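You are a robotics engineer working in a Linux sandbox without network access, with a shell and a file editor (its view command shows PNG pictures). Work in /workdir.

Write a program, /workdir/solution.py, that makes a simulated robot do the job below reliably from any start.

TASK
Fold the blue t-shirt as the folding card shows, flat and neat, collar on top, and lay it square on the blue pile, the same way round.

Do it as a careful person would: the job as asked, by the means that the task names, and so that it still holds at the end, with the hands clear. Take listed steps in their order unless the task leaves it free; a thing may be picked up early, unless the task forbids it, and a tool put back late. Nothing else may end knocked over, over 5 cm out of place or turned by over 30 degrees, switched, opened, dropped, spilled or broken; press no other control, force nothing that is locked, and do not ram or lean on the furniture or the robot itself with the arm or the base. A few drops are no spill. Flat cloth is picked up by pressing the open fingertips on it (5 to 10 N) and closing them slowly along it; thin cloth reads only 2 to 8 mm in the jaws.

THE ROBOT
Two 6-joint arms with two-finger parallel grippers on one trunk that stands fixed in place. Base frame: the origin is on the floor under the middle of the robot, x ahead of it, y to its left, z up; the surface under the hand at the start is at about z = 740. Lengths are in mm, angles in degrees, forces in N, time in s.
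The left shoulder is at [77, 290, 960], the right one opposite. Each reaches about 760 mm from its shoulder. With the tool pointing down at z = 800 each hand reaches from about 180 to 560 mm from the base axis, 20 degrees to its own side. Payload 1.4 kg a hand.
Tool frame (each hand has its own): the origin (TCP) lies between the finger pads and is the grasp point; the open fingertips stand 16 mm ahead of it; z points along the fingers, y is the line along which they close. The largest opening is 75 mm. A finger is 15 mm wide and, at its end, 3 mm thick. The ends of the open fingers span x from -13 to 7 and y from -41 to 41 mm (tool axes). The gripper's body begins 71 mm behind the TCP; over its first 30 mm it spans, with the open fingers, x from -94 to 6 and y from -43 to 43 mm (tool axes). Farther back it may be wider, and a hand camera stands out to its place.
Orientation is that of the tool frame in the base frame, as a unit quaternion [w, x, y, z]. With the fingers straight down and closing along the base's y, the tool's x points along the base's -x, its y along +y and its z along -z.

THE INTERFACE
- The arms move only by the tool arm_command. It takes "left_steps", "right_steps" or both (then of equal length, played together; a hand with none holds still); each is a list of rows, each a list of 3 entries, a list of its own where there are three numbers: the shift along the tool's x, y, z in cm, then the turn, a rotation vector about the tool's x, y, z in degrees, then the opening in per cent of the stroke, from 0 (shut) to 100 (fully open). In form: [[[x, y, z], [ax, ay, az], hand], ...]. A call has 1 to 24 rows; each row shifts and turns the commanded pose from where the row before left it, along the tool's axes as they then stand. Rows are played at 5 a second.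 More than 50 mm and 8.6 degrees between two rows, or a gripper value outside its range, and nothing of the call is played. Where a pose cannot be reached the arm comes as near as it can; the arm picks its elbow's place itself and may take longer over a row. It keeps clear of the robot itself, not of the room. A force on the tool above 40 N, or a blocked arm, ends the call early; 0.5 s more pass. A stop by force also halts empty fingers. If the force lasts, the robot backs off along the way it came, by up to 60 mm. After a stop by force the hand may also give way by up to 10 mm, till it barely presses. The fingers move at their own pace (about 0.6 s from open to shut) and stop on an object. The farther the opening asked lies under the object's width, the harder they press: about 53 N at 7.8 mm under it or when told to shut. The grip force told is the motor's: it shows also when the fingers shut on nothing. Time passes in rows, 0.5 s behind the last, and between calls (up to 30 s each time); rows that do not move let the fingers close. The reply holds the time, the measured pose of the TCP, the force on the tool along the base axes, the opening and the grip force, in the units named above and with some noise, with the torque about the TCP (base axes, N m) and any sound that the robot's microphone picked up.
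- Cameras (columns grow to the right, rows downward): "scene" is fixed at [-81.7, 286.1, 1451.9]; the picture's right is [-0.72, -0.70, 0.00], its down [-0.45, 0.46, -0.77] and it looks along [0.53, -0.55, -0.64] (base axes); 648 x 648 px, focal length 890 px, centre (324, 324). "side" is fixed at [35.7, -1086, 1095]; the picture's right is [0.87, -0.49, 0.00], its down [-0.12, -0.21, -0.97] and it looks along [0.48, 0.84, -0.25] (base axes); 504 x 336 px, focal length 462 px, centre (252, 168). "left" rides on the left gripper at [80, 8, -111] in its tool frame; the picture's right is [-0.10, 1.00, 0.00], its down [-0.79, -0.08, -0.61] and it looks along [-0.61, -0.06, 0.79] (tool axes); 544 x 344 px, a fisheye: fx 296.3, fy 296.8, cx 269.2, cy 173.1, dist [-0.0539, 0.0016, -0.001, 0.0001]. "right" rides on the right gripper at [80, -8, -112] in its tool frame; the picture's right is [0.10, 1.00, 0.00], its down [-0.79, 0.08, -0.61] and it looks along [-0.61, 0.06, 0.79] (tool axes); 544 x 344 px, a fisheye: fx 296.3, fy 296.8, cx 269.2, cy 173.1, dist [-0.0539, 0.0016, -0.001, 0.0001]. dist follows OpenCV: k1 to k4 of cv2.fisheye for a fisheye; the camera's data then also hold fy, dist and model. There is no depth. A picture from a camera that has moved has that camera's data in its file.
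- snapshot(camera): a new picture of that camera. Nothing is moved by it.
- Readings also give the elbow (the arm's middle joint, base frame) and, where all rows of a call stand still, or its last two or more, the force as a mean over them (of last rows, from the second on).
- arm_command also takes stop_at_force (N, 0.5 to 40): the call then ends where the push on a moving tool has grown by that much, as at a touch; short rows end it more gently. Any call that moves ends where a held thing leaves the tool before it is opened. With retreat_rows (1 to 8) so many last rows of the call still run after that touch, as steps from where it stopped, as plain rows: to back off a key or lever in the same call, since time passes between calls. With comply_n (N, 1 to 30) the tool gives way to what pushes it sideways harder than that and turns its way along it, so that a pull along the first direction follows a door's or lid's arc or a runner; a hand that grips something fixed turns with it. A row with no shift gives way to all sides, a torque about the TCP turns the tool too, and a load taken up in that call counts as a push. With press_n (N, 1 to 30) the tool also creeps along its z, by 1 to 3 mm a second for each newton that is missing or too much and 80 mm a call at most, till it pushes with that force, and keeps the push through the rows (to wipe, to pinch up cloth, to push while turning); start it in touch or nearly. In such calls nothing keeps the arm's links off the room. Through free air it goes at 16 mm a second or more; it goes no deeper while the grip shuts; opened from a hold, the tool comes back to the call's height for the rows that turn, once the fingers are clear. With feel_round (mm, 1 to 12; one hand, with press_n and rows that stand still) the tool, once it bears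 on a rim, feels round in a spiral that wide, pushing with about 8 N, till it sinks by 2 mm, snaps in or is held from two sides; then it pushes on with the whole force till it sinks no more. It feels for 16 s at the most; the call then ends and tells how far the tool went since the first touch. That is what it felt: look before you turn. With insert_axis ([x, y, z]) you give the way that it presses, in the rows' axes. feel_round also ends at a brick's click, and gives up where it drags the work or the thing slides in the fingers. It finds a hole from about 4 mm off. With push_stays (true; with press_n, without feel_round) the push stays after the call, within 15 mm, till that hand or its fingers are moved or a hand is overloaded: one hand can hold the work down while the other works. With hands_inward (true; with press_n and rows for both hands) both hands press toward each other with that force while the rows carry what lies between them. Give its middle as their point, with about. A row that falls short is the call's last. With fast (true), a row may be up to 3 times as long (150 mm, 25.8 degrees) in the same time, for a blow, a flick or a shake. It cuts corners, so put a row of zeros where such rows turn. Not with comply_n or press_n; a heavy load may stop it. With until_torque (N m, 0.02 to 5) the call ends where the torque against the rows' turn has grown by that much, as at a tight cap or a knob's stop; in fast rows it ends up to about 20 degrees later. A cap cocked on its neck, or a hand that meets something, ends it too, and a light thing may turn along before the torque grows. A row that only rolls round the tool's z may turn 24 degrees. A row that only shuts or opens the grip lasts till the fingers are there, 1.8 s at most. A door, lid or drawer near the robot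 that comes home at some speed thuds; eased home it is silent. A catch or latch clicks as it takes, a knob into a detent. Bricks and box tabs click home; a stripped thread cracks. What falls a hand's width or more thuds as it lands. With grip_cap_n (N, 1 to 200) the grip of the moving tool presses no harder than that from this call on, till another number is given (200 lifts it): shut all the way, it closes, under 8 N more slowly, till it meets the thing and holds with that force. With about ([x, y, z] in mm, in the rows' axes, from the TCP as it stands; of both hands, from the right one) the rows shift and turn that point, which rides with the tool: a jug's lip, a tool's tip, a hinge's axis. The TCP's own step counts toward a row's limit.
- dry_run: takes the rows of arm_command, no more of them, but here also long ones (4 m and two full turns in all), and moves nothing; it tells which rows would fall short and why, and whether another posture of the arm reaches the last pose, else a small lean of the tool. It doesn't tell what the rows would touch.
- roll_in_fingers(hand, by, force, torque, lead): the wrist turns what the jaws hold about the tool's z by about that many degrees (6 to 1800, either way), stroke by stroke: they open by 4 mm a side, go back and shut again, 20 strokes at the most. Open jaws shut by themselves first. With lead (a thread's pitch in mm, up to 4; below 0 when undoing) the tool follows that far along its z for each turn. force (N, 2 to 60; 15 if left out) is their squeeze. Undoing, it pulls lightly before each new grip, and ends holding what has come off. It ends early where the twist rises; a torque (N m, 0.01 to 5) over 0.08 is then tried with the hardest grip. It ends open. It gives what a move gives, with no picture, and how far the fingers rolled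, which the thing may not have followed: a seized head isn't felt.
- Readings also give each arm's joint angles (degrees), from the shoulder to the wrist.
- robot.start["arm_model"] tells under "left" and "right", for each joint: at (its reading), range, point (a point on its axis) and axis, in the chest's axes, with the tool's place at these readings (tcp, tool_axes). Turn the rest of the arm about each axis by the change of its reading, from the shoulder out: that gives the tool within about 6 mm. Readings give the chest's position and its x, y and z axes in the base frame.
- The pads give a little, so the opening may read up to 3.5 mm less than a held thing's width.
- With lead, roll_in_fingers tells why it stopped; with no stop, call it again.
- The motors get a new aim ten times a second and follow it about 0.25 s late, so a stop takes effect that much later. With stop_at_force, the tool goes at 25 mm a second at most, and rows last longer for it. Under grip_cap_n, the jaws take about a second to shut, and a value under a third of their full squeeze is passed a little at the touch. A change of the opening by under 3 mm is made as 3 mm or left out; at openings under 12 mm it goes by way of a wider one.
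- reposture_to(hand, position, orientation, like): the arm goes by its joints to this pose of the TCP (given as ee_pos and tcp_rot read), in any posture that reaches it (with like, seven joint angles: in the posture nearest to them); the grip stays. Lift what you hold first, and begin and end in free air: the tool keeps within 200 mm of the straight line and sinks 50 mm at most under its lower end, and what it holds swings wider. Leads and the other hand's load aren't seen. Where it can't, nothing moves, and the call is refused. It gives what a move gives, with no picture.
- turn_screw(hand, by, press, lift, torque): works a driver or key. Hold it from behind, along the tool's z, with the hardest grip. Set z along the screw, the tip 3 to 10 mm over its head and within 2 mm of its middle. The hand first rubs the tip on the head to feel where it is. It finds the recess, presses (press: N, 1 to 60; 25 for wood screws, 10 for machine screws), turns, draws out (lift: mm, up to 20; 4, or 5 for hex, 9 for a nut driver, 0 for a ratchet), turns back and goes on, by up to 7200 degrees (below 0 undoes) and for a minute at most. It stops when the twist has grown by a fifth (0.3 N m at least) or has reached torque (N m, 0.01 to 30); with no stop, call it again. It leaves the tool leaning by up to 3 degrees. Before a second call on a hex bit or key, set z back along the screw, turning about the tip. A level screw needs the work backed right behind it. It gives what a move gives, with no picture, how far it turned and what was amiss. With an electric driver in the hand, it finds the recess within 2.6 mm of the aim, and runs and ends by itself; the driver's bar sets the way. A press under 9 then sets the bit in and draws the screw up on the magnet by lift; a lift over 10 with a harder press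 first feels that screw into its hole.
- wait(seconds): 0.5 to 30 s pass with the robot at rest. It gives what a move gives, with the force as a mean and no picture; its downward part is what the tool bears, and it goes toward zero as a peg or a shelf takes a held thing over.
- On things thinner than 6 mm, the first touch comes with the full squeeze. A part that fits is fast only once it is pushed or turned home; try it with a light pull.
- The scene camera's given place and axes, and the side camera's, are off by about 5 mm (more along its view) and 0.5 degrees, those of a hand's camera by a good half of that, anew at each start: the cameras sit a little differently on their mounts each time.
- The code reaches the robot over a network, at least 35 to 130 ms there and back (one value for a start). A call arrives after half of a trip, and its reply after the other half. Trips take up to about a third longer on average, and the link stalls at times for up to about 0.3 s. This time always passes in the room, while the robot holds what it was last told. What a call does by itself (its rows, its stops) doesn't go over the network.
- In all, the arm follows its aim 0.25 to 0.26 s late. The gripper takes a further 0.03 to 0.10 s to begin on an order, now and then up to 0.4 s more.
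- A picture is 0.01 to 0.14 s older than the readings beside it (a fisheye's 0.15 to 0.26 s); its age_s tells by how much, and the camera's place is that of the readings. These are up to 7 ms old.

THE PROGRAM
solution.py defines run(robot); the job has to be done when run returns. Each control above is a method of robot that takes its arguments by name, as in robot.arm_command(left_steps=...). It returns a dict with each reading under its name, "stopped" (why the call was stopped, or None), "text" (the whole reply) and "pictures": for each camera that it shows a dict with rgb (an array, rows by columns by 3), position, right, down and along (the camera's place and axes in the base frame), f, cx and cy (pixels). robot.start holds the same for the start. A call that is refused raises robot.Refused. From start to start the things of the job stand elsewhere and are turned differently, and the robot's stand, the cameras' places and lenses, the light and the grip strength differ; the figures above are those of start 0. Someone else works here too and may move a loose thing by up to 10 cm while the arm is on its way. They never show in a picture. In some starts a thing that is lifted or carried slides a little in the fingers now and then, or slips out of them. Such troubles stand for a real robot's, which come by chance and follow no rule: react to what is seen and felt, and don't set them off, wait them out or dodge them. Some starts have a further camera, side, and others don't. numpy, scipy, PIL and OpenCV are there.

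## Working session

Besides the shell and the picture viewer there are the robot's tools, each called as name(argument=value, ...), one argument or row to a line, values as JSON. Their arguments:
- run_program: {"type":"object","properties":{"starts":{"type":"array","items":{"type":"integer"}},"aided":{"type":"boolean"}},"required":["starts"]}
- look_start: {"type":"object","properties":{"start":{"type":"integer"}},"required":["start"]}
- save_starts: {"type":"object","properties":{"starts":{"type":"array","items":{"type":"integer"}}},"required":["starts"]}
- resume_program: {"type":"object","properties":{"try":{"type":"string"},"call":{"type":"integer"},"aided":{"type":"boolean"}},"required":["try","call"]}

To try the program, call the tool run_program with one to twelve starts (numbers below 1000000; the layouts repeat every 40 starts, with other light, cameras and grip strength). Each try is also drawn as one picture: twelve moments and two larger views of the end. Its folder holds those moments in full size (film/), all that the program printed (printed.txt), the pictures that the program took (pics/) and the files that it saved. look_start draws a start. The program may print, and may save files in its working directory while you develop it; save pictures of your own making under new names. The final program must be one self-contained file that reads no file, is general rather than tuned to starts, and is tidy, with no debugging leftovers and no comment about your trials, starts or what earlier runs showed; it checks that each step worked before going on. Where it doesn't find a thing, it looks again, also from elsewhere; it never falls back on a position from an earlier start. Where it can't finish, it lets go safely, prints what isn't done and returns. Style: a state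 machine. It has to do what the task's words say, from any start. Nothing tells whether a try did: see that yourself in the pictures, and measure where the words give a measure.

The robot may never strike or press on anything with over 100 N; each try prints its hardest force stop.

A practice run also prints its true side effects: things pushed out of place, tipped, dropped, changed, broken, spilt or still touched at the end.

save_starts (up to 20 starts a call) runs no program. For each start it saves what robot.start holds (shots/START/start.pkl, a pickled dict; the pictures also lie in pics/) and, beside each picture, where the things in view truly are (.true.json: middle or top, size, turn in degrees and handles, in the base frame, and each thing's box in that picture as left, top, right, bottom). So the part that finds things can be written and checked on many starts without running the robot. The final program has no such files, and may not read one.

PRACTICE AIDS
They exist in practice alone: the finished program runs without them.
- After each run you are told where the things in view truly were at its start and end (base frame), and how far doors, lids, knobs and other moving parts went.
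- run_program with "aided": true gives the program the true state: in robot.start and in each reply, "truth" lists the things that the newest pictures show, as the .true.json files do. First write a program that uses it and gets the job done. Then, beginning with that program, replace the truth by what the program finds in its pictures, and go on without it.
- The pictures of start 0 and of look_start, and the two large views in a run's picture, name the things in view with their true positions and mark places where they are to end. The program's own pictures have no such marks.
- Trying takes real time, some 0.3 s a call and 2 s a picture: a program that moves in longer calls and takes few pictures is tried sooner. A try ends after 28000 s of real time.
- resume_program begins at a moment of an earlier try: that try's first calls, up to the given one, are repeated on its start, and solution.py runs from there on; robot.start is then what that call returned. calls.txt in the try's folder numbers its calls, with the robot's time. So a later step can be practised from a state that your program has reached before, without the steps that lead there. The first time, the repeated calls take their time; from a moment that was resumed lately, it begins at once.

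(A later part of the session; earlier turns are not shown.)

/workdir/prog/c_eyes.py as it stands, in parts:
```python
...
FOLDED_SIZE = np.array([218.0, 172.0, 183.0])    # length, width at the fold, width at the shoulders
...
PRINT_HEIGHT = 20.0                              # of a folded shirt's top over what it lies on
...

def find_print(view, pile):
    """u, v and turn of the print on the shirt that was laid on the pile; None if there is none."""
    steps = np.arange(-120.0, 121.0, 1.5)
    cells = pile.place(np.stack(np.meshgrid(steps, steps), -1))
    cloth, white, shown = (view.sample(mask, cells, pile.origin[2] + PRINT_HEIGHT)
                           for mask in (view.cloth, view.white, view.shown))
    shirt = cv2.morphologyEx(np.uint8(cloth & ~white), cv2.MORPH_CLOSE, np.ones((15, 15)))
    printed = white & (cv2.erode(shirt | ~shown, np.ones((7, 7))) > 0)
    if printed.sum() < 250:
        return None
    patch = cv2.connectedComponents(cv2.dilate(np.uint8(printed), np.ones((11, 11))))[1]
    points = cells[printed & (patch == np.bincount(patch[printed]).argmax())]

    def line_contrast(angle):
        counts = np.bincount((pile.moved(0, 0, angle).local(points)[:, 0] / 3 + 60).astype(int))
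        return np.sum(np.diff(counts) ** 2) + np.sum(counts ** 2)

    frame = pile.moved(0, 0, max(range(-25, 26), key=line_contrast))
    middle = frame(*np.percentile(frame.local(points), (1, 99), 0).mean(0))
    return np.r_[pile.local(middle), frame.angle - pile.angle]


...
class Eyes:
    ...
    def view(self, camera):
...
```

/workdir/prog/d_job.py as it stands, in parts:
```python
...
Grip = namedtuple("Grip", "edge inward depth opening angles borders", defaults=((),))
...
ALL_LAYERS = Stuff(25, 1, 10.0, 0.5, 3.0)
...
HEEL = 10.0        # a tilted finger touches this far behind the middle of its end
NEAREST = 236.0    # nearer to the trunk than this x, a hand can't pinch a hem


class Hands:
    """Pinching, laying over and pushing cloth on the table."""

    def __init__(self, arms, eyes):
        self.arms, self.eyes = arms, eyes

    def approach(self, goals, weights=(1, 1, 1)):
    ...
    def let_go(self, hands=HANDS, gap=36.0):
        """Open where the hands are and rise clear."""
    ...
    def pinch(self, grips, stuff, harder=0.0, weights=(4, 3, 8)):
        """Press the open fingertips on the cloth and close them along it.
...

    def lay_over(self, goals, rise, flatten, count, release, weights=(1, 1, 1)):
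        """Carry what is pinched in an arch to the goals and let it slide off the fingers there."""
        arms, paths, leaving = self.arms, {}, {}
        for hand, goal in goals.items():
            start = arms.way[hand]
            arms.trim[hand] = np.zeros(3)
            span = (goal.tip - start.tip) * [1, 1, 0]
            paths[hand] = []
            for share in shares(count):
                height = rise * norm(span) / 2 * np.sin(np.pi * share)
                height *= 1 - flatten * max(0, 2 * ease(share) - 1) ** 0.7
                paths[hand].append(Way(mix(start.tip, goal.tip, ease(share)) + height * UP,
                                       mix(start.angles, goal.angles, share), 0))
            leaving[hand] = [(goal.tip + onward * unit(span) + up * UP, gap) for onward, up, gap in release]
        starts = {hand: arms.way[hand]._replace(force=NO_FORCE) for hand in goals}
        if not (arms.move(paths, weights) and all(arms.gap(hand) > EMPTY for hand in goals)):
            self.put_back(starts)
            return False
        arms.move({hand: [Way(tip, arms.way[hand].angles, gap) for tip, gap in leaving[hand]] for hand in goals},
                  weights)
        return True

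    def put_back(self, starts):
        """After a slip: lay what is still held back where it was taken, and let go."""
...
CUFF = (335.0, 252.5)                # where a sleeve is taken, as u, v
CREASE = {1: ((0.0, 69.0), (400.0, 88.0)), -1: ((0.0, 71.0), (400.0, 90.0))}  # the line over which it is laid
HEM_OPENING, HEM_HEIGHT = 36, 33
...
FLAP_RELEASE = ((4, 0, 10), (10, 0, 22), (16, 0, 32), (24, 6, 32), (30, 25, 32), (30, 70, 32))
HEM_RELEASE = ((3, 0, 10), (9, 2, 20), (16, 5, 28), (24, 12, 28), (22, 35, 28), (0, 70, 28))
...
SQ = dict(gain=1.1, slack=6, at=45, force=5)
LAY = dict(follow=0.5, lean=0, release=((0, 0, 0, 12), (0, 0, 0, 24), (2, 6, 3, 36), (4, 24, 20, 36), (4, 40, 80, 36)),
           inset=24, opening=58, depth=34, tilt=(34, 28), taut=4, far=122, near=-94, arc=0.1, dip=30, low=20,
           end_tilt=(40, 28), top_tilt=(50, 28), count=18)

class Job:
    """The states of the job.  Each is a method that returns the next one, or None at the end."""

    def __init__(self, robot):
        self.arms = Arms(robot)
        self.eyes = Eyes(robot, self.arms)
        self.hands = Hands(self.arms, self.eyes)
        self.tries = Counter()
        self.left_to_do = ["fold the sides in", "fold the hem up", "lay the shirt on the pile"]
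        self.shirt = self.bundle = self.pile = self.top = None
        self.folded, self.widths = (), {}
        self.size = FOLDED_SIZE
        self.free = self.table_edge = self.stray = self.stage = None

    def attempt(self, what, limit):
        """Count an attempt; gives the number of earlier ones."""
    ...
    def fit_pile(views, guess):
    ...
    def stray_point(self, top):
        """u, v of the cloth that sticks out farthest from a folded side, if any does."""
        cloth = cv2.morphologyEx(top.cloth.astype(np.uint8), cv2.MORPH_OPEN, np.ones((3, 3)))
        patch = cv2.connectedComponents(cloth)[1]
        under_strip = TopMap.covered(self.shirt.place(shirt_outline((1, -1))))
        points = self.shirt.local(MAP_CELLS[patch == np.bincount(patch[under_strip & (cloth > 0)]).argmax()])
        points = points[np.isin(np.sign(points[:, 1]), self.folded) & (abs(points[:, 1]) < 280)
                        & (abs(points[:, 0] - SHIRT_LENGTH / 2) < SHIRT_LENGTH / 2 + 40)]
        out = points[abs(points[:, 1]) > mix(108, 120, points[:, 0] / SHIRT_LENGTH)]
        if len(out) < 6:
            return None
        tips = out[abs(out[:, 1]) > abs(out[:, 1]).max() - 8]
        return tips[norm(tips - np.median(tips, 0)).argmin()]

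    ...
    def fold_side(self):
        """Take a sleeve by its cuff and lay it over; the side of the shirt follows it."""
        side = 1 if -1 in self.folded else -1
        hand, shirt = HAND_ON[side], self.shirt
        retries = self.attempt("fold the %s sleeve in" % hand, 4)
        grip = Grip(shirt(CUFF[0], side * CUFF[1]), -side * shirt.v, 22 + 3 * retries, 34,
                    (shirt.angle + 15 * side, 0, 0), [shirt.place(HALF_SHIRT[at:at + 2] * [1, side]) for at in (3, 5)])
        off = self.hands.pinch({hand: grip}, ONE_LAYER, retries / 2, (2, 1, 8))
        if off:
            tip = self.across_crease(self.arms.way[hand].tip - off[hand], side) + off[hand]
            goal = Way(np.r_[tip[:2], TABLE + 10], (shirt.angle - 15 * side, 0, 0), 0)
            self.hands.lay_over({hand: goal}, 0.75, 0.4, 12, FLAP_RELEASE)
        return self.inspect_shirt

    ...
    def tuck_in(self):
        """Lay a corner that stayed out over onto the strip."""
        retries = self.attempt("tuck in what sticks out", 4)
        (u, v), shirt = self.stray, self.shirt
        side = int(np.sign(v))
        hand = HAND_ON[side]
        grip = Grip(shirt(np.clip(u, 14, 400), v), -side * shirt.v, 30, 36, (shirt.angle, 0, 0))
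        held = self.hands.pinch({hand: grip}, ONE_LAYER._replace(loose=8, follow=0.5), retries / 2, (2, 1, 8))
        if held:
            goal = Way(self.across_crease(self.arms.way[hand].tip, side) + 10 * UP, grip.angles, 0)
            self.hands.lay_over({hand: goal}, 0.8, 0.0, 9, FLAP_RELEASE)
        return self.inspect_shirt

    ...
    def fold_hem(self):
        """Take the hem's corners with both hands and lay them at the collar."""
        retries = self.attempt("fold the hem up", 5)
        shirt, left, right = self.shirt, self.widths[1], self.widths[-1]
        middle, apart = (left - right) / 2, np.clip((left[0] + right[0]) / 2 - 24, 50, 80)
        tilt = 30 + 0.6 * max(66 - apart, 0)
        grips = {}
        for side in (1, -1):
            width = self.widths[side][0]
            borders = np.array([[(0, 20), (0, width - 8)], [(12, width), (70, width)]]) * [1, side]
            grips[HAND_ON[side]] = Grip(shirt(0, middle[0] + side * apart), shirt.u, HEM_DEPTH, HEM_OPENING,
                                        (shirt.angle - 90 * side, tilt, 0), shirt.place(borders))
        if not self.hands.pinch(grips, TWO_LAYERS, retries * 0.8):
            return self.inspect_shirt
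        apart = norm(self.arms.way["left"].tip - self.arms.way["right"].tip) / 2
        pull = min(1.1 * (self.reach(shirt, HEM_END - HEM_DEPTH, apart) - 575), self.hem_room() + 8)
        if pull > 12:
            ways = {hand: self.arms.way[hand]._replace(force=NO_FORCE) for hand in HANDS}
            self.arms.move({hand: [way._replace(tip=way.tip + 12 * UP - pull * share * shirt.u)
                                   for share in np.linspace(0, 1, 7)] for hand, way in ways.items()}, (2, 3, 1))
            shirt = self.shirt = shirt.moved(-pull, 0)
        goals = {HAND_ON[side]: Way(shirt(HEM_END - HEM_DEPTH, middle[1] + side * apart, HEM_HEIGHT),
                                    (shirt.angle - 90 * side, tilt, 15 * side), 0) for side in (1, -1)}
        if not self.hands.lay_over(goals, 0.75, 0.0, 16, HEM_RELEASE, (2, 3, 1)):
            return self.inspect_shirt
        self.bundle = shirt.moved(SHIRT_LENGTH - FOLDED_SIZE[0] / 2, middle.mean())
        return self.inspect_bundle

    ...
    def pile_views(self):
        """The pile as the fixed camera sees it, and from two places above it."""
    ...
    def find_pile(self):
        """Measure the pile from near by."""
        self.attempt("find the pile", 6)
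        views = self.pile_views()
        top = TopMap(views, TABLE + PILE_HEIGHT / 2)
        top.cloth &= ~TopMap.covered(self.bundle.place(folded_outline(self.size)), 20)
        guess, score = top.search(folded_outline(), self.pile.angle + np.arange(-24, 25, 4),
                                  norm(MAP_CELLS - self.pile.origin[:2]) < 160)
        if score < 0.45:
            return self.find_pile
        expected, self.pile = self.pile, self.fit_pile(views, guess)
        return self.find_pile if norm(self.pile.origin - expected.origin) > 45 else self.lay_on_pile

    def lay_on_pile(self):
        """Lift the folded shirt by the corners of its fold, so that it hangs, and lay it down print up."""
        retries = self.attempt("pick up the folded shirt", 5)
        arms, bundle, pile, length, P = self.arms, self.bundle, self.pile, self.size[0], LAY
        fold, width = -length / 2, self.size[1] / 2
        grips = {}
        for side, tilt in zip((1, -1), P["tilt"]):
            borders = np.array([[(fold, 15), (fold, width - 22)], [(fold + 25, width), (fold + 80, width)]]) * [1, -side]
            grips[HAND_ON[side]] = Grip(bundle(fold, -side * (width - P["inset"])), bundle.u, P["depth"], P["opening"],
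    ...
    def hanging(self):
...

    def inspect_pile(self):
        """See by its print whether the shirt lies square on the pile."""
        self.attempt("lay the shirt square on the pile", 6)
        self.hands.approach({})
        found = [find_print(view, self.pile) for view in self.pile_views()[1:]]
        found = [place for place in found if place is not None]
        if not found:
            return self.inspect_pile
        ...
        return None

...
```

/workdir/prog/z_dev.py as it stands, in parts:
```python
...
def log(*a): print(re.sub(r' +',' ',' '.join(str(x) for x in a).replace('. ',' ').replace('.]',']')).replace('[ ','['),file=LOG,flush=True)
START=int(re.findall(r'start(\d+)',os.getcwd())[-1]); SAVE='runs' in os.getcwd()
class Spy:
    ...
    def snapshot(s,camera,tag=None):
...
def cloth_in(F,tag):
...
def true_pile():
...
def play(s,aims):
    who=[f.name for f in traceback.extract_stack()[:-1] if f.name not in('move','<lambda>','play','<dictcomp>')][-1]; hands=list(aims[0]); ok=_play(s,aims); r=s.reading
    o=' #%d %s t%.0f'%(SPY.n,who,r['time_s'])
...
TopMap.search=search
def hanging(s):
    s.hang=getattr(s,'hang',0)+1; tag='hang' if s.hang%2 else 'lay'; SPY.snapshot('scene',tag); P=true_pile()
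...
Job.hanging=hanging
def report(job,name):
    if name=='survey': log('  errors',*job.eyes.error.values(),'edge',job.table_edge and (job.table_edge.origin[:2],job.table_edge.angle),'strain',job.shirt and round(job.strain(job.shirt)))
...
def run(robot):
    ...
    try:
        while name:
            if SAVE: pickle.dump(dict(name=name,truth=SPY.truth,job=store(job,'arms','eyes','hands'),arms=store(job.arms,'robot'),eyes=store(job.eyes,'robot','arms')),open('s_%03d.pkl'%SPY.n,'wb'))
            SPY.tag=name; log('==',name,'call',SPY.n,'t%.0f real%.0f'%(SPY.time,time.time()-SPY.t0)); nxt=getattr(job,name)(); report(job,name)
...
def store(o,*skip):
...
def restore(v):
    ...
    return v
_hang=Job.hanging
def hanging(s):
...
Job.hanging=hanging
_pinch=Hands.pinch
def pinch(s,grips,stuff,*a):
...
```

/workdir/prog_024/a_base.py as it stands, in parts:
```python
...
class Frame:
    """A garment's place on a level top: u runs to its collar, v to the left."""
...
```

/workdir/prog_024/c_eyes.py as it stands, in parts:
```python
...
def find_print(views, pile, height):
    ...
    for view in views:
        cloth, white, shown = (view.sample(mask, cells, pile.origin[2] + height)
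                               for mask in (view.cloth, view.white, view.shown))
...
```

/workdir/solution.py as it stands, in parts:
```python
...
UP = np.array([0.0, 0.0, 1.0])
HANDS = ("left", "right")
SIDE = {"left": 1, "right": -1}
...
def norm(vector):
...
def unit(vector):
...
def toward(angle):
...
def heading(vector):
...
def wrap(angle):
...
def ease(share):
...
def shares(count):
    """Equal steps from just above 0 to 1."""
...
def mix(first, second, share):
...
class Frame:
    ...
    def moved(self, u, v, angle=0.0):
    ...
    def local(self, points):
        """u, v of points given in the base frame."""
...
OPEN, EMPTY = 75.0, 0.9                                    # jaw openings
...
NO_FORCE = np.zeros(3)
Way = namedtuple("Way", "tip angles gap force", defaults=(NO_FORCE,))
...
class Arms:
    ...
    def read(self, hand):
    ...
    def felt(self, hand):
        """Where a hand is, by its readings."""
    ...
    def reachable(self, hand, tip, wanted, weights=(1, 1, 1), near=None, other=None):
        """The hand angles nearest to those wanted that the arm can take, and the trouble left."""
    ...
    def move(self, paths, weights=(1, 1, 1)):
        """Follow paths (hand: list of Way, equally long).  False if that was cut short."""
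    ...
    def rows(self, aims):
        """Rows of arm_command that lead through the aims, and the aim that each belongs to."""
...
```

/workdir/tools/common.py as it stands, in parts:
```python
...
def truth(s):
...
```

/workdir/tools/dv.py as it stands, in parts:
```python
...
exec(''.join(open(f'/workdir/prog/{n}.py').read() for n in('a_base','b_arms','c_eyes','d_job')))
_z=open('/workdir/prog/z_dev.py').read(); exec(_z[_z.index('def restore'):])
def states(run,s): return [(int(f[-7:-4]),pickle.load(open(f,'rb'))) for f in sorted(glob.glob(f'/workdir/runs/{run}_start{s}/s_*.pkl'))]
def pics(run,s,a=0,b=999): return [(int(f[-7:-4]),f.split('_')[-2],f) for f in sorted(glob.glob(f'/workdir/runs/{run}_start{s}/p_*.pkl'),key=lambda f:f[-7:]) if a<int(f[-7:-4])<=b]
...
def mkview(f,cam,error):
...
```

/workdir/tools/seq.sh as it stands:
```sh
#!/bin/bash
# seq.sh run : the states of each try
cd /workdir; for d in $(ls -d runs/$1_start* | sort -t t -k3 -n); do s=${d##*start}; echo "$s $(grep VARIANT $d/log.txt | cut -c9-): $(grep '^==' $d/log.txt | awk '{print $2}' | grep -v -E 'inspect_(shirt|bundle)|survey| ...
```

View /workdir/v/h1.png

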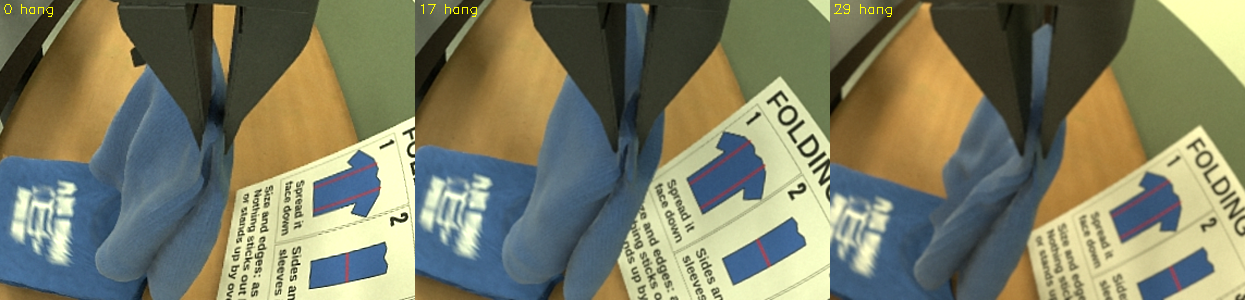

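```bash
cd /workdir; cat > tools/t35.py <<'E'
import sys; sys.path.insert(0,'/workdir/tools'); from dv import *
run=sys.argv[1]
for d in sorted(glob.glob(f'/workdir/runs/{run}_start*')):
    s=d.split('start')[-1]; st=states(run,s); idx=[i for i,x in enumerate(st) if x[1]['name']=='lay_on_pile']
    if not idx: continue
    i=idx[-1]; n,dd=st[i]; J=restore(dd['job']); err=restore(dd['eyes'])['error']; P=J['pile']; P0=Frame(P.origin,P.angle,P.origin[2]-PRINT_HEIGHT)
    a=[find_print(mkview(f,c,err),P0) for _,c,f in pics(run,s,st[i-1][0],n) if 'find_pile' in f]
    b=[find_print(mkview(f,c,err),P0) for _,c,f in pics(run,s,n) if 'p_hang' in f]
    r=lambda l:[None if x is None else x.round().astype(int).tolist() for x in l]
    print(s,r(a),'|',r(b))
E
python3 tools/t35.py 025
```

```text
0 [[-26, 12, -1], [-21, -1, 1], [-21, 1, 0]] | [[-27, 12, -1], None, [-16, 0, 1]]
17 [[-24, -10, -1], [-21, 2, 0], [-18, -3, -1]] | [[-22, -15, -1], None, [-10, -17, -3]]
23 [[-23, -1, -1], [-27, 4, -1], [-24, 1, -1]] | [[-24, -1, -1], None, [-18, 2, -2]]
24 [[-38, -9, -2], [-27, 11, 0], [-28, 1, 1]] | [[-24, -14, -1], None, [-20, -1, 0]]
25 [[-28, 1, -1], [-24, 7, 1], [-25, -8, 1]] | [[-26, 1, -2], None, [-16, -3, 1]]
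28 [[-24, -13, -1], [-23, 3, -1], [-22, 4, 1]] | [[-24, -13, -1], None, [-15, -13, -1]]
29 [[-26, 15, -1], None, None] | [[-11, 11, -25], None, None]
3 [[-32, -11, -1], [-42, -7, -2], [-38, -8, -2]] | [[-33, -12, -1], None, [-18, -12, -1]]
34 [[-22, -8, -2], [-29, 3, -1], [-26, 0, -1]] | [[-13, 9, -24], None, [-17, 1, -1]]
38 [[-38, -11, -1], [-25, 3, -1], [-24, 0, -1]] | [[-38, -11, -1], None, [-15, 0, -1]]
4 [[-19, -18, -1], [-28, 11, 1], [-26, -4, -1]] | [[-21, -18, 2], None, [-20, -2, -1]]
7 [[-23, -17, -4], [-14, 8, -24], [-20, -14, 2]] | [[-22, -1, -2], None, [-14, -20, 1]]
```

```bash
cd /workdir; cp -r prog prog_025; python3 - <<'E'
import re
p='/workdir/prog/d_job.py'; s=open(p).read()
def rep(a,b,n=1):
    global s
    assert s.count(a)==n,(a,s.count(a)); s=s.replace(a,b)
rep('''    def lay_over(self, goals, rise, flatten, count, release, weights=(1, 1, 1)):
        """Carry what is pinched in an arch to the goals and let it slide off the fingers there."""''',
'''    def lay_over(self, goals, arch, release, weights=(1, 1, 1), bow=np.zeros(3)):
        """Carry what is pinched in an arch to the goals and let it slide off the fingers there."""''')
rep('''            for share in shares(count):
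                height = rise * norm(span) / 2 * np.sin(np.pi * share)
                height *= 1 - flatten * max(0, 2 * ease(share) - 1) ** 0.7
                paths[hand].append(Way(mix(start.tip, goal.tip, ease(share)) + height * UP,
                                       mix(start.angles, goal.angles, share), 0))''',
'''            for share in shares(arch.rows):
                height = arch.rise * norm(span) / 2 * np.sin(np.pi * share)
                height *= 1 - arch.flatten * max(0, 2 * ease(share) - 1) ** 0.7
                tip = mix(start.tip, goal.tip, ease(share)) + height * UP + bow * np.sin(np.pi * ease(share))
                paths[hand].append(Way(tip, mix(start.angles, goal.angles, share), 0))''')
rep('''        if not (arms.move(paths, weights) and all(arms.gap(hand) > EMPTY for hand in goals)):
            self.put_back(starts)
            return False
        arms.move({hand: [Way(tip, arms.way[hand].angles, gap) for tip, gap in leaving[hand]] for hand in goals},
                  weights)
        return True
''','''        if not self.carry(paths, weights):
            self.put_back(starts)
            return False
        self.release(leaving, weights)
        return True

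    def carry(self, paths, weights):
        """Follow paths with cloth in the hands.  False if that was cut short or the cloth was lost."""
        return self.arms.move(paths, weights) and all(self.arms.gap(hand) > EMPTY for hand in paths)

    def release(self, leaving, weights):
        """Open the hands on their way through the places given (hand: list of fingertips and opening)."""
        paths = {hand: [Way(off_trunk(tip), self.arms.way[hand].angles, gap) for tip, gap in steps]
                 for hand, steps in leaving.items()}
        if not self.arms.move(paths, weights):
            self.let_go(leaving)
''')
rep('''NEAREST = 236.0    # nearer to the trunk than this x, a hand can't pinch a hem

''','''NEAREST = 236.0    # nearer to the trunk than this x, a hand can't pinch a hem
# The arch in which cloth is laid over: its height against a half circle's, how much lower its second half is, rows.
Arch = namedtuple("Arch", "rise flatten rows")


def off_trunk(tip, room=NEAREST - 30):
    return np.r_[max(tip[0], room), tip[1:]]

''')
rep('''CREASE = {1: ((0.0, 69.0), (400.0, 88.0)), -1: ((0.0, 71.0), (400.0, 90.0))}''','''SLEEVE_ARCH, SLEEVE_BOW = Arch(0.66, 0.4, 12), 18.0
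CREASE = {1: ((0.0, 76.0), (400.0, 89.0)), -1: ((0.0, 80.0), (400.0, 91.0))}''')
rep("self.hands.lay_over({hand: goal}, 0.75, 0.4, 12, FLAP_RELEASE)","self.hands.lay_over({hand: goal}, SLEEVE_ARCH, FLAP_RELEASE, bow=-SLEEVE_BOW * shirt.u)")
rep("self.hands.lay_over({hand: goal}, 0.8, 0.0, 9, FLAP_RELEASE)","self.hands.lay_over({hand: goal}, Arch(0.8, 0.0, 9), FLAP_RELEASE)")
rep("self.hands.lay_over(goals, 0.75, 0.0, 16, HEM_RELEASE, (2, 3, 1))","self.hands.lay_over(goals, Arch(0.75, 0.0, 16), HEM_RELEASE, (2, 3, 1))")
rep("mix(108, 120, points","mix(103, 118, points")
a=s.index('    def lay_on_pile(self):'); b=s.index('    def inspect_pile(self):')
s=s[:a]+'''    def pick_up(self):
        """Take the folded shirt by the corners of its fold and lift it till it hangs."""
        retries = self.attempt("pick up the folded shirt", 5)
        bundle, fold, width = self.bundle, -self.size[0] / 2, self.size[1] / 2
        borders = np.array([[(fold, 15), (fold, width - 22)], [(fold + 25, width), (fold + 80, width)]])
        grips = {hand: Grip(bundle(fold, -side * (width - FOLD_INSET)), bundle.u, FOLD_DEPTH, FOLD_OPENING,
                            (wrap(bundle.angle + 180) - 90 * side, TILT_AT_PINCH[hand], 0),
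                            bundle.place(borders * [1, -side])) for hand, side in SIDE.items()}
        if not self.hands.pinch(grips, ALL_LAYERS, retries * 0.5):
            return self.inspect_bundle
        hold = self.hold = Hold(self.arms, collar=bundle(-fold, 0))
        onward = toward(hold.angle + 180)
        if self.hands.carry(hold.paths([(hold.middle + 90 * (1 - np.cos(share * np.pi / 2)) * onward + 310 * share * UP,
                                         hold.angle, mix(onward, -UP, share), TILT_AT_PINCH) for share in shares(9)]),
                            CARRY_WEIGHTS):
            return self.carry_to_pile
        self.hands.put_back(hold.starts)
        return self.inspect_bundle

    def landing(self):
        """The frame in which the shirt is laid and the u where its collar comes down.

        If the arms don't reach the pile's far end, the shirt is laid a little nearer and squared up afterwards.
        """
        for nearer in (0, 0.5, 1):
            frame = self.pile.moved(-LAY["du"] * nearer, -LAY["dv"] * nearer * np.sign(self.pile.origin[1]))
            for far in range(FAR_END, -1, -4):
                paths = self.hold.paths([(frame(far, 0, self.size[0]), frame.angle, -UP, TILT_HANGING)])
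                if all(self.arms.reachable(hand, way.tip, way.angles, CARRY_WEIGHTS)[1] < 11
                       for hand, (way,) in paths.items()):
                    break
            if far > 90:
                break
        return frame, far

    def carry_to_pile(self):
        """Bring the hanging shirt over the pile's far end, and see that the pile is still in its place."""
        self.attempt("reach the pile", 4)
        hold, (frame, far) = self.hold, self.landing()
        place, angle, _, tilts = hold.pose
        above = frame(far, 0, self.size[0] + 22)
        if not self.hands.carry(hold.paths([
                (mix(place, above, ease(share)), mix(angle, frame.angle, ease(share)), -UP,
                 {hand: mix(tilts[hand], TILT_HANGING[hand], share) for hand in HANDS}) for share in shares(16)]),
                CARRY_WEIGHTS):
            self.hands.put_back(hold.starts)
            return self.inspect_bundle
        marks = self.pile_marks([self.eyes.view(camera) for camera in self.marks])
        moves = [marks[camera] - mark for camera, mark in self.marks.items() if camera in marks]
        if len(moves) > 1 and min(norm(move) for move in moves) > 20 and norm(moves[0] - moves[1]) < 30:
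            self.pile = self.pile.moved(*moves[0])
            return self.carry_to_pile
        return self.lay_on_pile

    def lay_on_pile(self):
        """Let the collar down on the pile's far end and draw the fold back to its near end: print up."""
        (frame, far), length = self.landing(), self.size[0]
        poses = [(frame(far, 0, length), frame.angle, -UP, TILT_HANGING)]
        for share in np.r_[0, shares(18)]:
            back = mix(share, np.sin(share * np.pi / 2), LAY["arc"])
            up = mix(1 - share, np.cos(share * np.pi / 2), LAY["arc"])
            poses.append((frame(mix(far, NEAR_END, back), 0, mix(20, length - LAY["dip"], up)), frame.angle,
                          mix(-UP, frame.u, share),
                          {hand: mix(TILT_HANGING[hand], TILT_AT_END[hand], share) for hand in HANDS}))
        self.hands.carry(self.hold.paths(poses), CARRY_WEIGHTS)
        self.hands.release({hand: [(self.arms.way[hand].tip - back * frame.u + out * side * frame.v + up * UP, gap)
                                   for back, out, up, gap in FOLD_RELEASE] for hand, side in SIDE.items()},
                           CARRY_WEIGHTS)
        return self.inspect_pile

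'''+s[b:]
rep('''        expected, self.pile = self.pile, self.fit_pile(views, guess)
        return self.find_pile if norm(self.pile.origin - expected.origin) > 45 else self.lay_on_pile
''','''        expected, self.pile = self.pile, self.fit_pile(views, guess)
        self.marks = self.pile_marks(views)
        return self.find_pile if norm(self.pile.origin - expected.origin) > 45 else self.pick_up

    def pile_marks(self, views):
        """u, v of the print on the pile, for each camera that sees it."""
        found = {view.camera: find_print(view, self.pile, 0) for view in views}
        return {camera: place[:2] for camera, place in found.items() if place is not None}
''')
rep("find_print(view, self.pile) for view in self.pile_views()[1:]","find_print(view, self.pile, PRINT_HEIGHT) for view in self.pile_views()[1:]")
a=s.index('LAY = dict('); b=s.index('class Job:')
s=s[:a]+'''LAY = dict(arc=0.1, dip=38, du=14, dv=10)
FOLD_INSET, FOLD_DEPTH, FOLD_OPENING = 24, 34, 58
FAR_END, NEAR_END = 122, -94
TILT_AT_PINCH, TILT_HANGING, TILT_AT_END = ({"left": left, "right": 28} for left in (34, 50, 40))
CARRY_WEIGHTS = (1.5, 1, 1)
FOLD_RELEASE = ((0, 0, 0, 12), (0, 0, 0, 24), (2, 6, 3, 36), (4, 24, 20, 36), (4, 40, 80, 36))


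class Hold:
    """Both hands' hold on the fold.  They keep their places on the shirt, and keep it taut."""

    def __init__(self, arms, collar):
        self.starts = {hand: arms.way[hand]._replace(force=NO_FORCE) for hand in HANDS}
        left, right = (way.tip for way in self.starts.values())
        self.middle, self.apart = (left + right) / 2, norm(left - right) / 2 + 4
        tips = np.array([arms.felt(hand).tip for hand in HANDS])
        shirt = Frame(tips.mean(0), heading(collar - tips.mean(0)))
        self.ahead = shirt.local(tips)[0, 0]    # how much nearer to the collar the left hand is than the middle
        self.angle = wrap(shirt.angle + 180)
        arms.trim = {hand: np.zeros(3) for hand in HANDS}

    def paths(self, poses):
        """The hands' paths for poses: the middle between them, its heading, the way to the collar, their tilts."""
        return {hand: [Way(place + side * (self.apart * toward(angle + 90) + self.ahead * unit(onward)),
                           (angle - 90 * side, tilts[hand], 0), 0) for place, angle, onward, tilts in poses]
                for hand, side in SIDE.items()}


'''+s[b:]
rep('''        hold = self.hold = Hold(self.arms, collar=bundle(-fold, 0))
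        onward = toward(hold.angle + 180)
        if self.hands.carry(hold.paths([(hold.middle + 90 * (1 - np.cos(share * np.pi / 2)) * onward + 310 * share * UP,
                                         hold.angle, mix(onward, -UP, share), TILT_AT_PINCH) for share in shares(9)]),
                            CARRY_WEIGHTS):
            return self.carry_to_pile
        self.hands.put_back(hold.starts)
        return self.inspect_bundle
''','''        hold = self.hold = Hold(self.arms, collar=bundle(-fold, 0))
        onward = toward(hold.angle + 180)
        poses = [(hold.middle + 90 * (1 - np.cos(share * np.pi / 2)) * onward + 310 * share * UP,
                  hold.angle, mix(onward, -UP, share), TILT_AT_PINCH) for share in shares(9)]
        return self.carry_to_pile if self.take_through(poses) else self.put_down

    def take_through(self, poses):
        self.hold.pose = poses[-1]
        return self.hands.carry(self.hold.paths(poses), CARRY_WEIGHTS)

    def put_down(self):
        """A hand has lost the folded shirt: bring it back to where it was taken."""
        self.hands.put_back(self.hold.starts)
        return self.inspect_bundle
''')
rep('''        hold, (frame, far) = self.hold, self.landing()
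        place, angle, _, tilts = hold.pose
        above = frame(far, 0, self.size[0] + 22)
        if not self.hands.carry(hold.paths([
                (mix(place, above, ease(share)), mix(angle, frame.angle, ease(share)), -UP,
                 {hand: mix(tilts[hand], TILT_HANGING[hand], share) for hand in HANDS}) for share in shares(16)]),
                CARRY_WEIGHTS):
            self.hands.put_back(hold.starts)
            return self.inspect_bundle
''','''        frame, far = self.landing()
        place, angle, _, tilts = self.hold.pose
        above = frame(far, 0, self.size[0] + 22)
        poses = [(mix(place, above, ease(share)), mix(angle, frame.angle, ease(share)), -UP,
                  mix(tilts, TILT_HANGING, share)) for share in shares(16)]
        if not self.take_through(poses):
            return self.put_down
''')
rep('''                          mix(-UP, frame.u, share),
                          {hand: mix(TILT_HANGING[hand], TILT_AT_END[hand], share) for hand in HANDS}))
        self.hands.carry(self.hold.paths(poses), CARRY_WEIGHTS)''','''                          mix(-UP, frame.u, share), mix(TILT_HANGING, TILT_AT_END, share)))
        self.take_through(poses)''')
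rep('''TILT_AT_PINCH, TILT_HANGING, TILT_AT_END = ({"left": left, "right": 28} for left in (34, 50, 40))''','''TILT_AT_PINCH, TILT_HANGING, TILT_AT_END = (34, 28), (50, 28), (40, 28)    # left hand, right hand''')
rep('''(angle - 90 * side, tilts[hand], 0), 0) for place''','''(angle - 90 * side, tilts[HANDS.index(hand)], 0), 0) for place''')
rep('''TILT_AT_PINCH[hand], 0),''','''TILT_AT_PINCH[HANDS.index(hand)], 0),''')
rep("self.free = self.table_edge = self.stray = self.stage = None","self.free = self.table_edge = self.stray = self.stage = self.marks = self.hold = None")
rep('''        self.angle = wrap(shirt.angle + 180)
''','''        self.angle = wrap(shirt.angle + 180)
        self.pose = None                        # the last of the poses that the hands went through
''')
open(p,'w').write(s)
p='/workdir/prog/c_eyes.py'; s=open(p).read()
rep('''def find_print(view, pile):
    """u, v and turn of the print on the shirt that was laid on the pile; None if there is none."""''','''def find_print(view, pile, height):
    """u, v and turn of the print on the pile's top shirt, at this height over it; None if there is none."""''')
rep("pile.origin[2] + PRINT_HEIGHT)","pile.origin[2] + height)")
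open(p,'w').write(s)
p='/workdir/prog/z_dev.py'; s=open(p).read()
a=s.index('def hanging(s):'); b=s.index('def report')
s=s[:a]+'''def hanging(s,tag):
    SPY.snapshot('scene',tag); P=true_pile()
    if P: cloth_in(P,tag); log('  tips',[np.r_[P.local(s.arms.felt(h).tip),s.arms.felt(h).tip[2]-802].round() for h in HANDS])
_take=Job.take_through
def take(s,poses):
    ok=_take(s,poses)
    if SPY.tag=='lay_on_pile': hanging(s,'lay'); f,far=s.landing(); log('  landing',s.pile.local(f.origin),far)
    if SPY.tag=='carry_to_pile': hanging(s,'hang')
    return ok
Job.take_through=take
'''+s[b:]
a=s.index('_hang=Job.hanging'); b=s.index('_pinch=Hands.pinch'); s=s[:a]+s[b:]
rep("store(job,'arms','eyes','hands')","store(job,'arms','eyes','hands','hold')")
rep("('move','<lambda>','play','<dictcomp>')","('move','<lambda>','play','<dictcomp>','carry','take','take_through')")
open(p,'w').write(s)
E
sed -i 's/find_print(\(mkview(f,c,err)\),P0)/find_print(\1,P,0)/' tools/t35.py; sed -i "s/survey|draw_near|find_pile/survey|draw_near|find_pile|pick_up|carry_to/" tools/seq.sh
cat > var/v31.py <<'E'
def variant():
    a=START//40%2; log('VARIANT',a)
    if a: LAY.update(arc=0.5)
E
tools/mk.sh var/v31.py; python3 -m pyflakes solution.py 2>&1 | head; python3 - <<'E'
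import sys; sys.path.insert(0,'/workdir/tools'); from dv import *
class A(Arms):
    def __init__(s): s.offsets={h:np.zeros(6) for h in HANDS}
class H(Hold):
    def __init__(s): s.apart=66; s.ahead=0
J=Job.__new__(Job); J.arms=A(); J.hold=H(); J.size=FOLDED_SIZE
for s in range(40):
    t=truth(s)[1][0]; J.pile=Frame(t['centre'],t['yaw']+90,802); t0=time.time(); f,far=J.landing()
    if far<122: print(s,J.pile.local(f.origin).round(),far,round(time.time()-t0,1))
E
```

```text
python3.13: No module named pyflakes
6 [0. 0.] 114 0.0
9 [-7.  5.] 94 0.3
13 [-7.  5.] 98 0.2
16 [-7.  5.] 94 0.2
20 [-14.  10.] 10 1.1
21 [0. 0.] 110 0.1
22 [-14.  10.] 50 0.8
39 [-7.  5.] 98 0.2
```

run_program(
  starts=[1,42,5,48,14,55,31,72,33,75,20,62],
  aided=true,
)

```text
start 1: the program ran to its end; ended at 271 s after 163 calls; force stops 0; side effects: none; picture: runs/031_start1/film.png
truly, at the start (base frame, mm): blue t-shirt middle [561.0, 158.0, 742.0], its own corners (two of the hem, then the upper outer ends) [[331.0, -11.0, 742.0], [328.0, 322.0, 742.0], [674.0, 411.0, 743.0], [678.0, -94.0, 743.0]], the middle of its top edge [764.0, 160.0, 742.0], 100% lying open; folded blue t-shirt middle [428.0, -342.0, 792.0], turned -94.0 degrees; folded blue t-shirt middle [438.0, -346.0, 771.0], turned -92.0 degrees; folded blue t-shirt middle [432.0, -342.0, 750.0], turned -95.0 degrees
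truly, at the end (base frame, mm): blue t-shirt middle [406.0, -341.0, 815.0], its own corners (two of the hem, then the upper outer ends) [[459.0, -268.0, 817.0], [464.0, -417.0, 823.0], [454.0, -293.0, 819.0], [459.0, -365.0, 813.0]], the middle of its top edge [516.0, -351.0, 804.0], 29% lying open; folded blue t-shirt middle [428.0, -342.0, 792.0], turned -94.0 degrees; folded blue t-shirt middle [438.0, -346.0, 771.0], turned -92.0 degrees; folded blue t-shirt middle [432.0, -342.0, 750.0], turned -95.0 degrees

start 42: the program ran to its end; ended at 218 s after 125 calls; force stops 0; side effects: none; picture: runs/031_start42/film.png
truly, at the start (base frame, mm): blue t-shirt middle [554.0, 81.0, 742.0], its own corners (two of the hem, then the upper outer ends) [[314.0, -73.0, 742.0], [331.0, 260.0, 742.0], [682.0, 328.0, 743.0], [656.0, -176.0, 743.0]], the middle of its top edge [757.0, 71.0, 742.0], 100% lying open; folded blue t-shirt middle [461.0, -295.0, 792.0], turned -86.0 degrees; folded blue t-shirt middle [474.0, -292.0, 771.0], turned -85.0 degrees; folded blue t-shirt middle [467.0, -290.0, 750.0], turned -88.0 degrees
truly, at the end (base frame, mm): blue t-shirt middle [428.0, -298.0, 815.0], its own corners (two of the hem, then the upper outer ends) [[544.0, -218.0, 816.0], [503.0, -377.0, 810.0], [486.0, -265.0, 807.0], [459.0, -340.0, 818.0]], the middle of its top edge [536.0, -306.0, 804.0], 28% lying open; folded blue t-shirt middle [458.0, -298.0, 792.0], turned -87.0 degrees; folded blue t-shirt middle [473.0, -293.0, 771.0], turned -85.0 degrees; folded blue t-shirt middle [467.0, -290.0, 750.0], turned -88.0 degrees

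start 5: the program ran to its end; ended at 298 s after 177 calls; force stops 0; side effects: none; picture: runs/031_start5/film.png
truly, at the start (base frame, mm): blue t-shirt middle [513.0, 91.0, 742.0], its own corners (two of the hem, then the upper outer ends) [[302.0, -100.0, 742.0], [264.0, 231.0, 742.0], [599.0, 355.0, 743.0], [656.0, -146.0, 743.0]], the middle of its top edge [715.0, 114.0, 742.0], 100% lying open; folded blue t-shirt middle [390.0, -341.0, 792.0], turned -94.0 degrees; folded blue t-shirt middle [400.0, -346.0, 771.0], turned -93.0 degrees; folded blue t-shirt middle [394.0, -342.0, 750.0], turned -95.0 degrees
truly, at the end (base frame, mm): blue t-shirt middle [365.0, -344.0, 816.0], its own corners (two of the hem, then the upper outer ends) [[460.0, -311.0, 806.0], [415.0, -407.0, 819.0], [383.0, -301.0, 817.0], [386.0, -374.0, 816.0]], the middle of its top edge [477.0, -355.0, 804.0], 26% lying open; folded blue t-shirt middle [390.0, -341.0, 792.0], turned -94.0 degrees; folded blue t-shirt middle [400.0, -346.0, 771.0], turned -93.0 degrees; folded blue t-shirt middle [394.0, -342.0, 750.0], turned -95.0 degrees; folding card middle [693.0, -393.0, 873.0], turned -89.0 degrees

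start 48: the program ran to its end; ended at 229 s after 138 calls; force stops 0; side effects: none; picture: runs/031_start48/film.png
truly, at the start (base frame, mm): blue t-shirt middle [503.0, 104.0, 742.0], its own corners (two of the hem, then the upper outer ends) [[286.0, -82.0, 742.0], [258.0, 250.0, 742.0], [596.0, 365.0, 743.0], [639.0, -138.0, 743.0]], the middle of its top edge [705.0, 120.0, 742.0], 100% lying open; folded blue t-shirt middle [361.0, -331.0, 792.0], turned -79.0 degrees; folded blue t-shirt middle [373.0, -326.0, 771.0], turned -78.0 degrees; folded blue t-shirt middle [366.0, -321.0, 750.0], turned -80.0 degrees
truly, at the end (base frame, mm): blue t-shirt middle [331.0, -340.0, 815.0], its own corners (two of the hem, then the upper outer ends) [[400.0, -247.0, 805.0], [435.0, -396.0, 811.0], [385.0, -305.0, 807.0], [383.0, -376.0, 823.0]], the middle of its top edge [446.0, -322.0, 804.0], 29% lying open; folded blue t-shirt middle [361.0, -331.0, 792.0], turned -79.0 degrees; folded blue t-shirt middle [373.0, -326.0, 771.0], turned -78.0 degrees; folded blue t-shirt middle [366.0, -321.0, 750.0], turned -80.0 degrees; folding card middle [702.0, -398.0, 873.0], turned -95.0 degrees

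start 14: the program ran to its end; ended at 225 s after 138 calls; force stops 0; side effects: none; picture: runs/031_start14/film.png
truly, at the start (base frame, mm): blue t-shirt middle [513.0, 46.0, 742.0], its own corners (two of the hem, then the upper outer ends) [[333.0, -175.0, 742.0], [246.0, 146.0, 742.0], [558.0, 320.0, 743.0], [690.0, -167.0, 743.0]], the middle of its top edge [709.0, 100.0, 742.0], 100% lying open; folded blue t-shirt middle [347.0, -374.0, 792.0], turned -90.0 degrees; folded blue t-shirt middle [359.0, -375.0, 771.0], turned -89.0 degrees; folded blue t-shirt middle [351.0, -372.0, 750.0], turned -92.0 degrees
truly, at the end (base frame, mm): blue t-shirt middle [346.0, -369.0, 816.0], its own corners (two of the hem, then the upper outer ends) [[421.0, -285.0, 808.0], [405.0, -436.0, 814.0], [386.0, -323.0, 812.0], [424.0, -403.0, 808.0]], the middle of its top edge [457.0, -380.0, 804.0], 30% lying open; folded blue t-shirt middle [347.0, -374.0, 792.0], turned -90.0 degrees; folded blue t-shirt middle [359.0, -375.0, 771.0], turned -89.0 degrees; folded blue t-shirt middle [351.0, -372.0, 750.0], turned -92.0 degrees

start 55: the program ran to its end; ended at 325 s after 185 calls; force stops 0; side effects: none; picture: runs/031_start55/film.png
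truly, at the start (base frame, mm): blue t-shirt middle [462.0, 138.0, 742.0], its own corners (two of the hem, then the upper outer ends) [[215.0, -4.0, 742.0], [249.0, 327.0, 742.0], [602.0, 378.0, 743.0], [551.0, -124.0, 743.0]], the middle of its top edge [664.0, 118.0, 742.0], 100% lying open; folded blue t-shirt middle [327.0, -326.0, 792.0], turned -113.0 degrees; folded blue t-shirt middle [335.0, -331.0, 771.0], turned -112.0 degrees; folded blue t-shirt middle [331.0, -321.0, 750.0], turned -114.0 degrees
truly, at the end (base frame, mm): blue t-shirt middle [306.0, -317.0, 814.0], its own corners (two of the hem, then the upper outer ends) [[433.0, -271.0, 810.0], [359.0, -407.0, 812.0], [365.0, -299.0, 808.0], [338.0, -371.0, 813.0]], the middle of its top edge [417.0, -355.0, 804.0], 30% lying open; folded blue t-shirt middle [328.0, -326.0, 792.0], turned -113.0 degrees; folded blue t-shirt middle [335.0, -331.0, 771.0], turned -112.0 degrees; folded blue t-shirt middle [331.0, -321.0, 750.0], turned -114.0 degrees; folding card middle [652.0, -420.0, 873.0], turned -101.0 degrees

start 31: the program ran to its end; ended at 266 s after 148 calls; force stops 0; side effects: none; picture: runs/031_start31/film.png
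truly, at the start (base frame, mm): blue t-shirt middle [536.0, 123.0, 742.0], its own corners (two of the hem, then the upper outer ends) [[308.0, -48.0, 742.0], [301.0, 285.0, 742.0], [646.0, 378.0, 743.0], [656.0, -127.0, 743.0]], the middle of its top edge [739.0, 127.0, 742.0], 100% lying open; folded blue t-shirt middle [438.0, -313.0, 792.0], turned -60.0 degrees; folded blue t-shirt middle [447.0, -313.0, 771.0], turned -59.0 degrees; folded blue t-shirt middle [439.0, -312.0, 750.0], turned -62.0 degrees
truly, at the end (base frame, mm): blue t-shirt middle [414.0, -323.0, 815.0], its own corners (two of the hem, then the upper outer ends) [[468.0, -232.0, 809.0], [541.0, -368.0, 814.0], [422.0, -250.0, 817.0], [480.0, -343.0, 814.0]], the middle of its top edge [515.0, -275.0, 804.0], 27% lying open; folded blue t-shirt middle [438.0, -313.0, 792.0], turned -60.0 degrees; folded blue t-shirt middle [447.0, -313.0, 771.0], turned -59.0 degrees; folded blue t-shirt middle [439.0, -312.0, 750.0], turned -62.0 degrees

start 72: the program ran to its end; ended at 290 s after 175 calls; force stops 0; side effects: none; picture: runs/031_start72/film.png
truly, at the start (base frame, mm): blue t-shirt middle [536.0, 72.0, 742.0], its own corners (two of the hem, then the upper outer ends) [[332.0, -127.0, 742.0], [282.0, 202.0, 742.0], [612.0, 338.0, 743.0], [687.0, -161.0, 743.0]], the middle of its top edge [737.0, 102.0, 742.0], 100% lying open; folded blue t-shirt middle [420.0, -295.0, 792.0], turned -108.0 degrees; folded blue t-shirt middle [428.0, -303.0, 771.0], turned -107.0 degrees; folded blue t-shirt middle [424.0, -294.0, 750.0], turned -110.0 degrees
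truly, at the end (base frame, mm): blue t-shirt middle [396.0, -279.0, 814.0], its own corners (two of the hem, then the upper outer ends) [[495.0, -201.0, 788.0], [476.0, -341.0, 806.0], [441.0, -235.0, 807.0], [437.0, -347.0, 834.0]], the middle of its top edge [499.0, -307.0, 804.0], 27% lying open; folded blue t-shirt middle [420.0, -295.0, 792.0], turned -108.0 degrees; folded blue t-shirt middle [428.0, -303.0, 771.0], turned -107.0 degrees; folded blue t-shirt middle [424.0, -294.0, 750.0], turned -110.0 degrees

start 33: the program ran to its end; ended at 338 s after 193 calls; force stops 0; side effects: none; picture: runs/031_start33/film.png
truly, at the start (base frame, mm): blue t-shirt middle [432.0, 162.0, 742.0], its own corners (two of the hem, then the upper outer ends) [[239.0, -47.0, 742.0], [172.0, 279.0, 742.0], [494.0, 433.0, 743.0], [595.0, -62.0, 743.0]], the middle of its top edge [631.0, 203.0, 742.0], 100% lying open; folded blue t-shirt middle [310.0, -327.0, 792.0], turned -84.0 degrees; folded blue t-shirt middle [323.0, -323.0, 771.0], turned -83.0 degrees; folded blue t-shirt middle [316.0, -320.0, 750.0], turned -85.0 degrees
truly, at the end (base frame, mm): blue t-shirt middle [272.0, -339.0, 812.0], its own corners (two of the hem, then the upper outer ends) [[334.0, -247.0, 807.0], [369.0, -428.0, 797.0], [342.0, -292.0, 803.0], [314.0, -364.0, 817.0]], the middle of its top edge [388.0, -306.0, 804.0], 31% lying open; folded blue t-shirt middle [310.0, -328.0, 792.0], turned -84.0 degrees; folded blue t-shirt middle [323.0, -323.0, 771.0], turned -83.0 degrees; folded blue t-shirt middle [316.0, -320.0, 750.0], turned -85.0 degrees; folding card middle [630.0, -425.0, 873.0], turned -74.0 degrees

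start 75: the program ran to its end; ended at 237 s after 136 calls; force stops 0; side effects: none; picture: runs/031_start75/film.png
truly, at the start (base frame, mm): blue t-shirt middle [555.0, 94.0, 742.0], its own corners (two of the hem, then the upper outer ends) [[319.0, -66.0, 742.0], [328.0, 267.0, 742.0], [677.0, 343.0, 743.0], [663.0, -162.0, 743.0]], the middle of its top edge [758.0, 88.0, 742.0], 100% lying open; folded blue t-shirt middle [390.0, -273.0, 792.0], turned -89.0 degrees; folded blue t-shirt middle [403.0, -273.0, 771.0], turned -88.0 degrees; folded blue t-shirt middle [394.0, -269.0, 750.0], turned -90.0 degrees
truly, at the end (base frame, mm): blue t-shirt middle [364.0, -269.0, 816.0], its own corners (two of the hem, then the upper outer ends) [[420.0, -209.0, 810.0], [432.0, -334.0, 809.0], [410.0, -200.0, 822.0], [409.0, -317.0, 824.0]], the middle of its top edge [483.0, -256.0, 804.0], 26% lying open; folded blue t-shirt middle [390.0, -273.0, 792.0], turned -89.0 degrees; folded blue t-shirt middle [403.0, -273.0, 771.0], turned -88.0 degrees; folded blue t-shirt middle [394.0, -269.0, 750.0], turned -90.0 degrees

start 20: the program ran to its end; ended at 285 s after 160 calls; force stops 0; side effects: none; picture: runs/031_start20/film.png
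truly, at the start (base frame, mm): blue t-shirt middle [422.0, 16.0, 742.0], its own corners (two of the hem, then the upper outer ends) [[209.0, -175.0, 742.0], [174.0, 156.0, 742.0], [510.0, 279.0, 743.0], [563.0, -223.0, 743.0]], the middle of its top edge [624.0, 37.0, 742.0], 100% lying open; folded blue t-shirt middle [379.0, -488.0, 792.0], turned -102.0 degrees; folded blue t-shirt middle [388.0, -499.0, 771.0], turned -101.0 degrees; folded blue t-shirt middle [383.0, -491.0, 750.0], turned -104.0 degrees
truly, at the end (base frame, mm): blue t-shirt middle [266.0, -475.0, 799.0], its own corners (two of the hem, then the upper outer ends) [[274.0, -409.0, 799.0], [331.0, -536.0, 808.0], [325.0, -443.0, 803.0], [304.0, -512.0, 823.0]], the middle of its top edge [369.0, -479.0, 807.0], 21% lying open; folded blue t-shirt middle [379.0, -489.0, 792.0], turned -102.0 degrees; folded blue t-shirt middle [388.0, -499.0, 771.0], turned -101.0 degrees; folded blue t-shirt middle [383.0, -491.0, 750.0], turned -104.0 degrees; grey tote middle [596.0, 600.0, 777.0], turned 0.0 degrees

start 62: the program ran to its end; ended at 286 s after 166 calls; force stops 0; side effects: none; picture: runs/031_start62/film.png
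truly, at the start (base frame, mm): blue t-shirt middle [470.0, 10.0, 742.0], its own corners (two of the hem, then the upper outer ends) [[279.0, -202.0, 742.0], [209.0, 124.0, 742.0], [529.0, 281.0, 743.0], [635.0, -212.0, 743.0]], the middle of its top edge [668.0, 53.0, 742.0], 100% lying open; folded blue t-shirt middle [364.0, -456.0, 792.0], turned -109.0 degrees; folded blue t-shirt middle [371.0, -463.0, 771.0], turned -108.0 degrees; folded blue t-shirt middle [367.0, -454.0, 750.0], turned -111.0 degrees
truly, at the end (base frame, mm): blue t-shirt middle [320.0, -445.0, 817.0], its own corners (two of the hem, then the upper outer ends) [[399.0, -455.0, 810.0], [344.0, -546.0, 805.0], [374.0, -455.0, 822.0], [356.0, -485.0, 814.0]], the middle of its top edge [418.0, -484.0, 804.0], 26% lying open; folded blue t-shirt middle [367.0, -467.0, 792.0], turned -112.0 degrees; folded blue t-shirt middle [373.0, -465.0, 771.0], turned -107.0 degrees; folded blue t-shirt middle [368.0, -456.0, 750.0], turned -110.0 degrees; grey tote middle [596.0, 600.0, 777.0], turned 0.0 degrees; folding card middle [716.0, -431.0, 873.0], turned -89.0 degrees
```

```bash
cd /workdir; tools/seq.sh 031; python3 tools/top.py v/t31.png 031:1 031:42 031:5 031:48 031:14 031:55 031:31 031:72 031:33 031:75 031:20 031:62
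```

```text
1 0: sidex2 hem turnx3 lay ip square_up ip square_up ip square_up ip   [0!] neck [88 -3 2] corners [[83 -94] [93 75] [-114 86] [-119 -81]] top 37
5 0: sidex2 hemx2 turnx3 lay ip square_up ip square_up ip square_up ip   [0!] neck [88 -8 2] corners [[77 -88] [87 80] [-96 85] [-128 -79]] top 42
14 0: sidex2 hem turnx3 lay ip square_up ip   [0!] neck [110 -6 2] corners [[94 -95] [94 108] [-92 83] [-102 -74]] top 40
20 0: sidex2 make_room hem turnx3 lay ip square_up ip square_up ip square_up ip   [0!] neck [-12 8 5] corners [[-167 -94] [-17 -92] [-44 92] [-186 65]] top 48
31 0: sidex2 hem turnx3 lay ip square_up ip square_up ip   [0!] neck [86 -6 2] corners [[-127 -62] [57 -118] [85 84] [-109 89]] top 36
33 0: sidex2 tuck_in make_room hemx2 turnx3 lay ip square_up ip square_up ip   [10!] neck [80 14 2] corners [[-135 -96] [82 -98] [54 102] [-132 81]] top 36
42 1: sidex2 hem turnx3 lay ip   [0!] neck [77 -12 2] corners [[57 -111] [77 98] [-102 95] [-136 -67]] top 37
48 1: sidex2 hem turnx3 lay ip square_up ip   [0!] neck [85 -7 2] corners [[-121 -89] [62 -116] [75 90] [-125 81]] top 38
55 1: sidex2 tuck_in make_room hemx2 turnx3 lay ip square_up ip square_up ip   [0!] neck [93 8 2] corners [[85 -92] [76 106] [-121 87] [-116 -90]] top 35
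62 1: sidex2 hemx2 turnx3 lay ip square_up ip square_up ip square_up ip   [1!] neck [54 3 2] corners [[44 -86] [50 83] [-126 99] [-148 -72]] top 46
72 1: sidex2 hem turnx4 lay ip square_up ip square_up ip square_up ip   [0!] neck [79 13 2] corners [[91 -64] [69 102] [-140 68] [-89 -85]] top 39
75 1: sidex2 hem turnx3 lay ip square_up ip   [0!] neck [93 15 2] corners [[-108 -78] [95 -76] [71 103] [-124 77]] top 42
```

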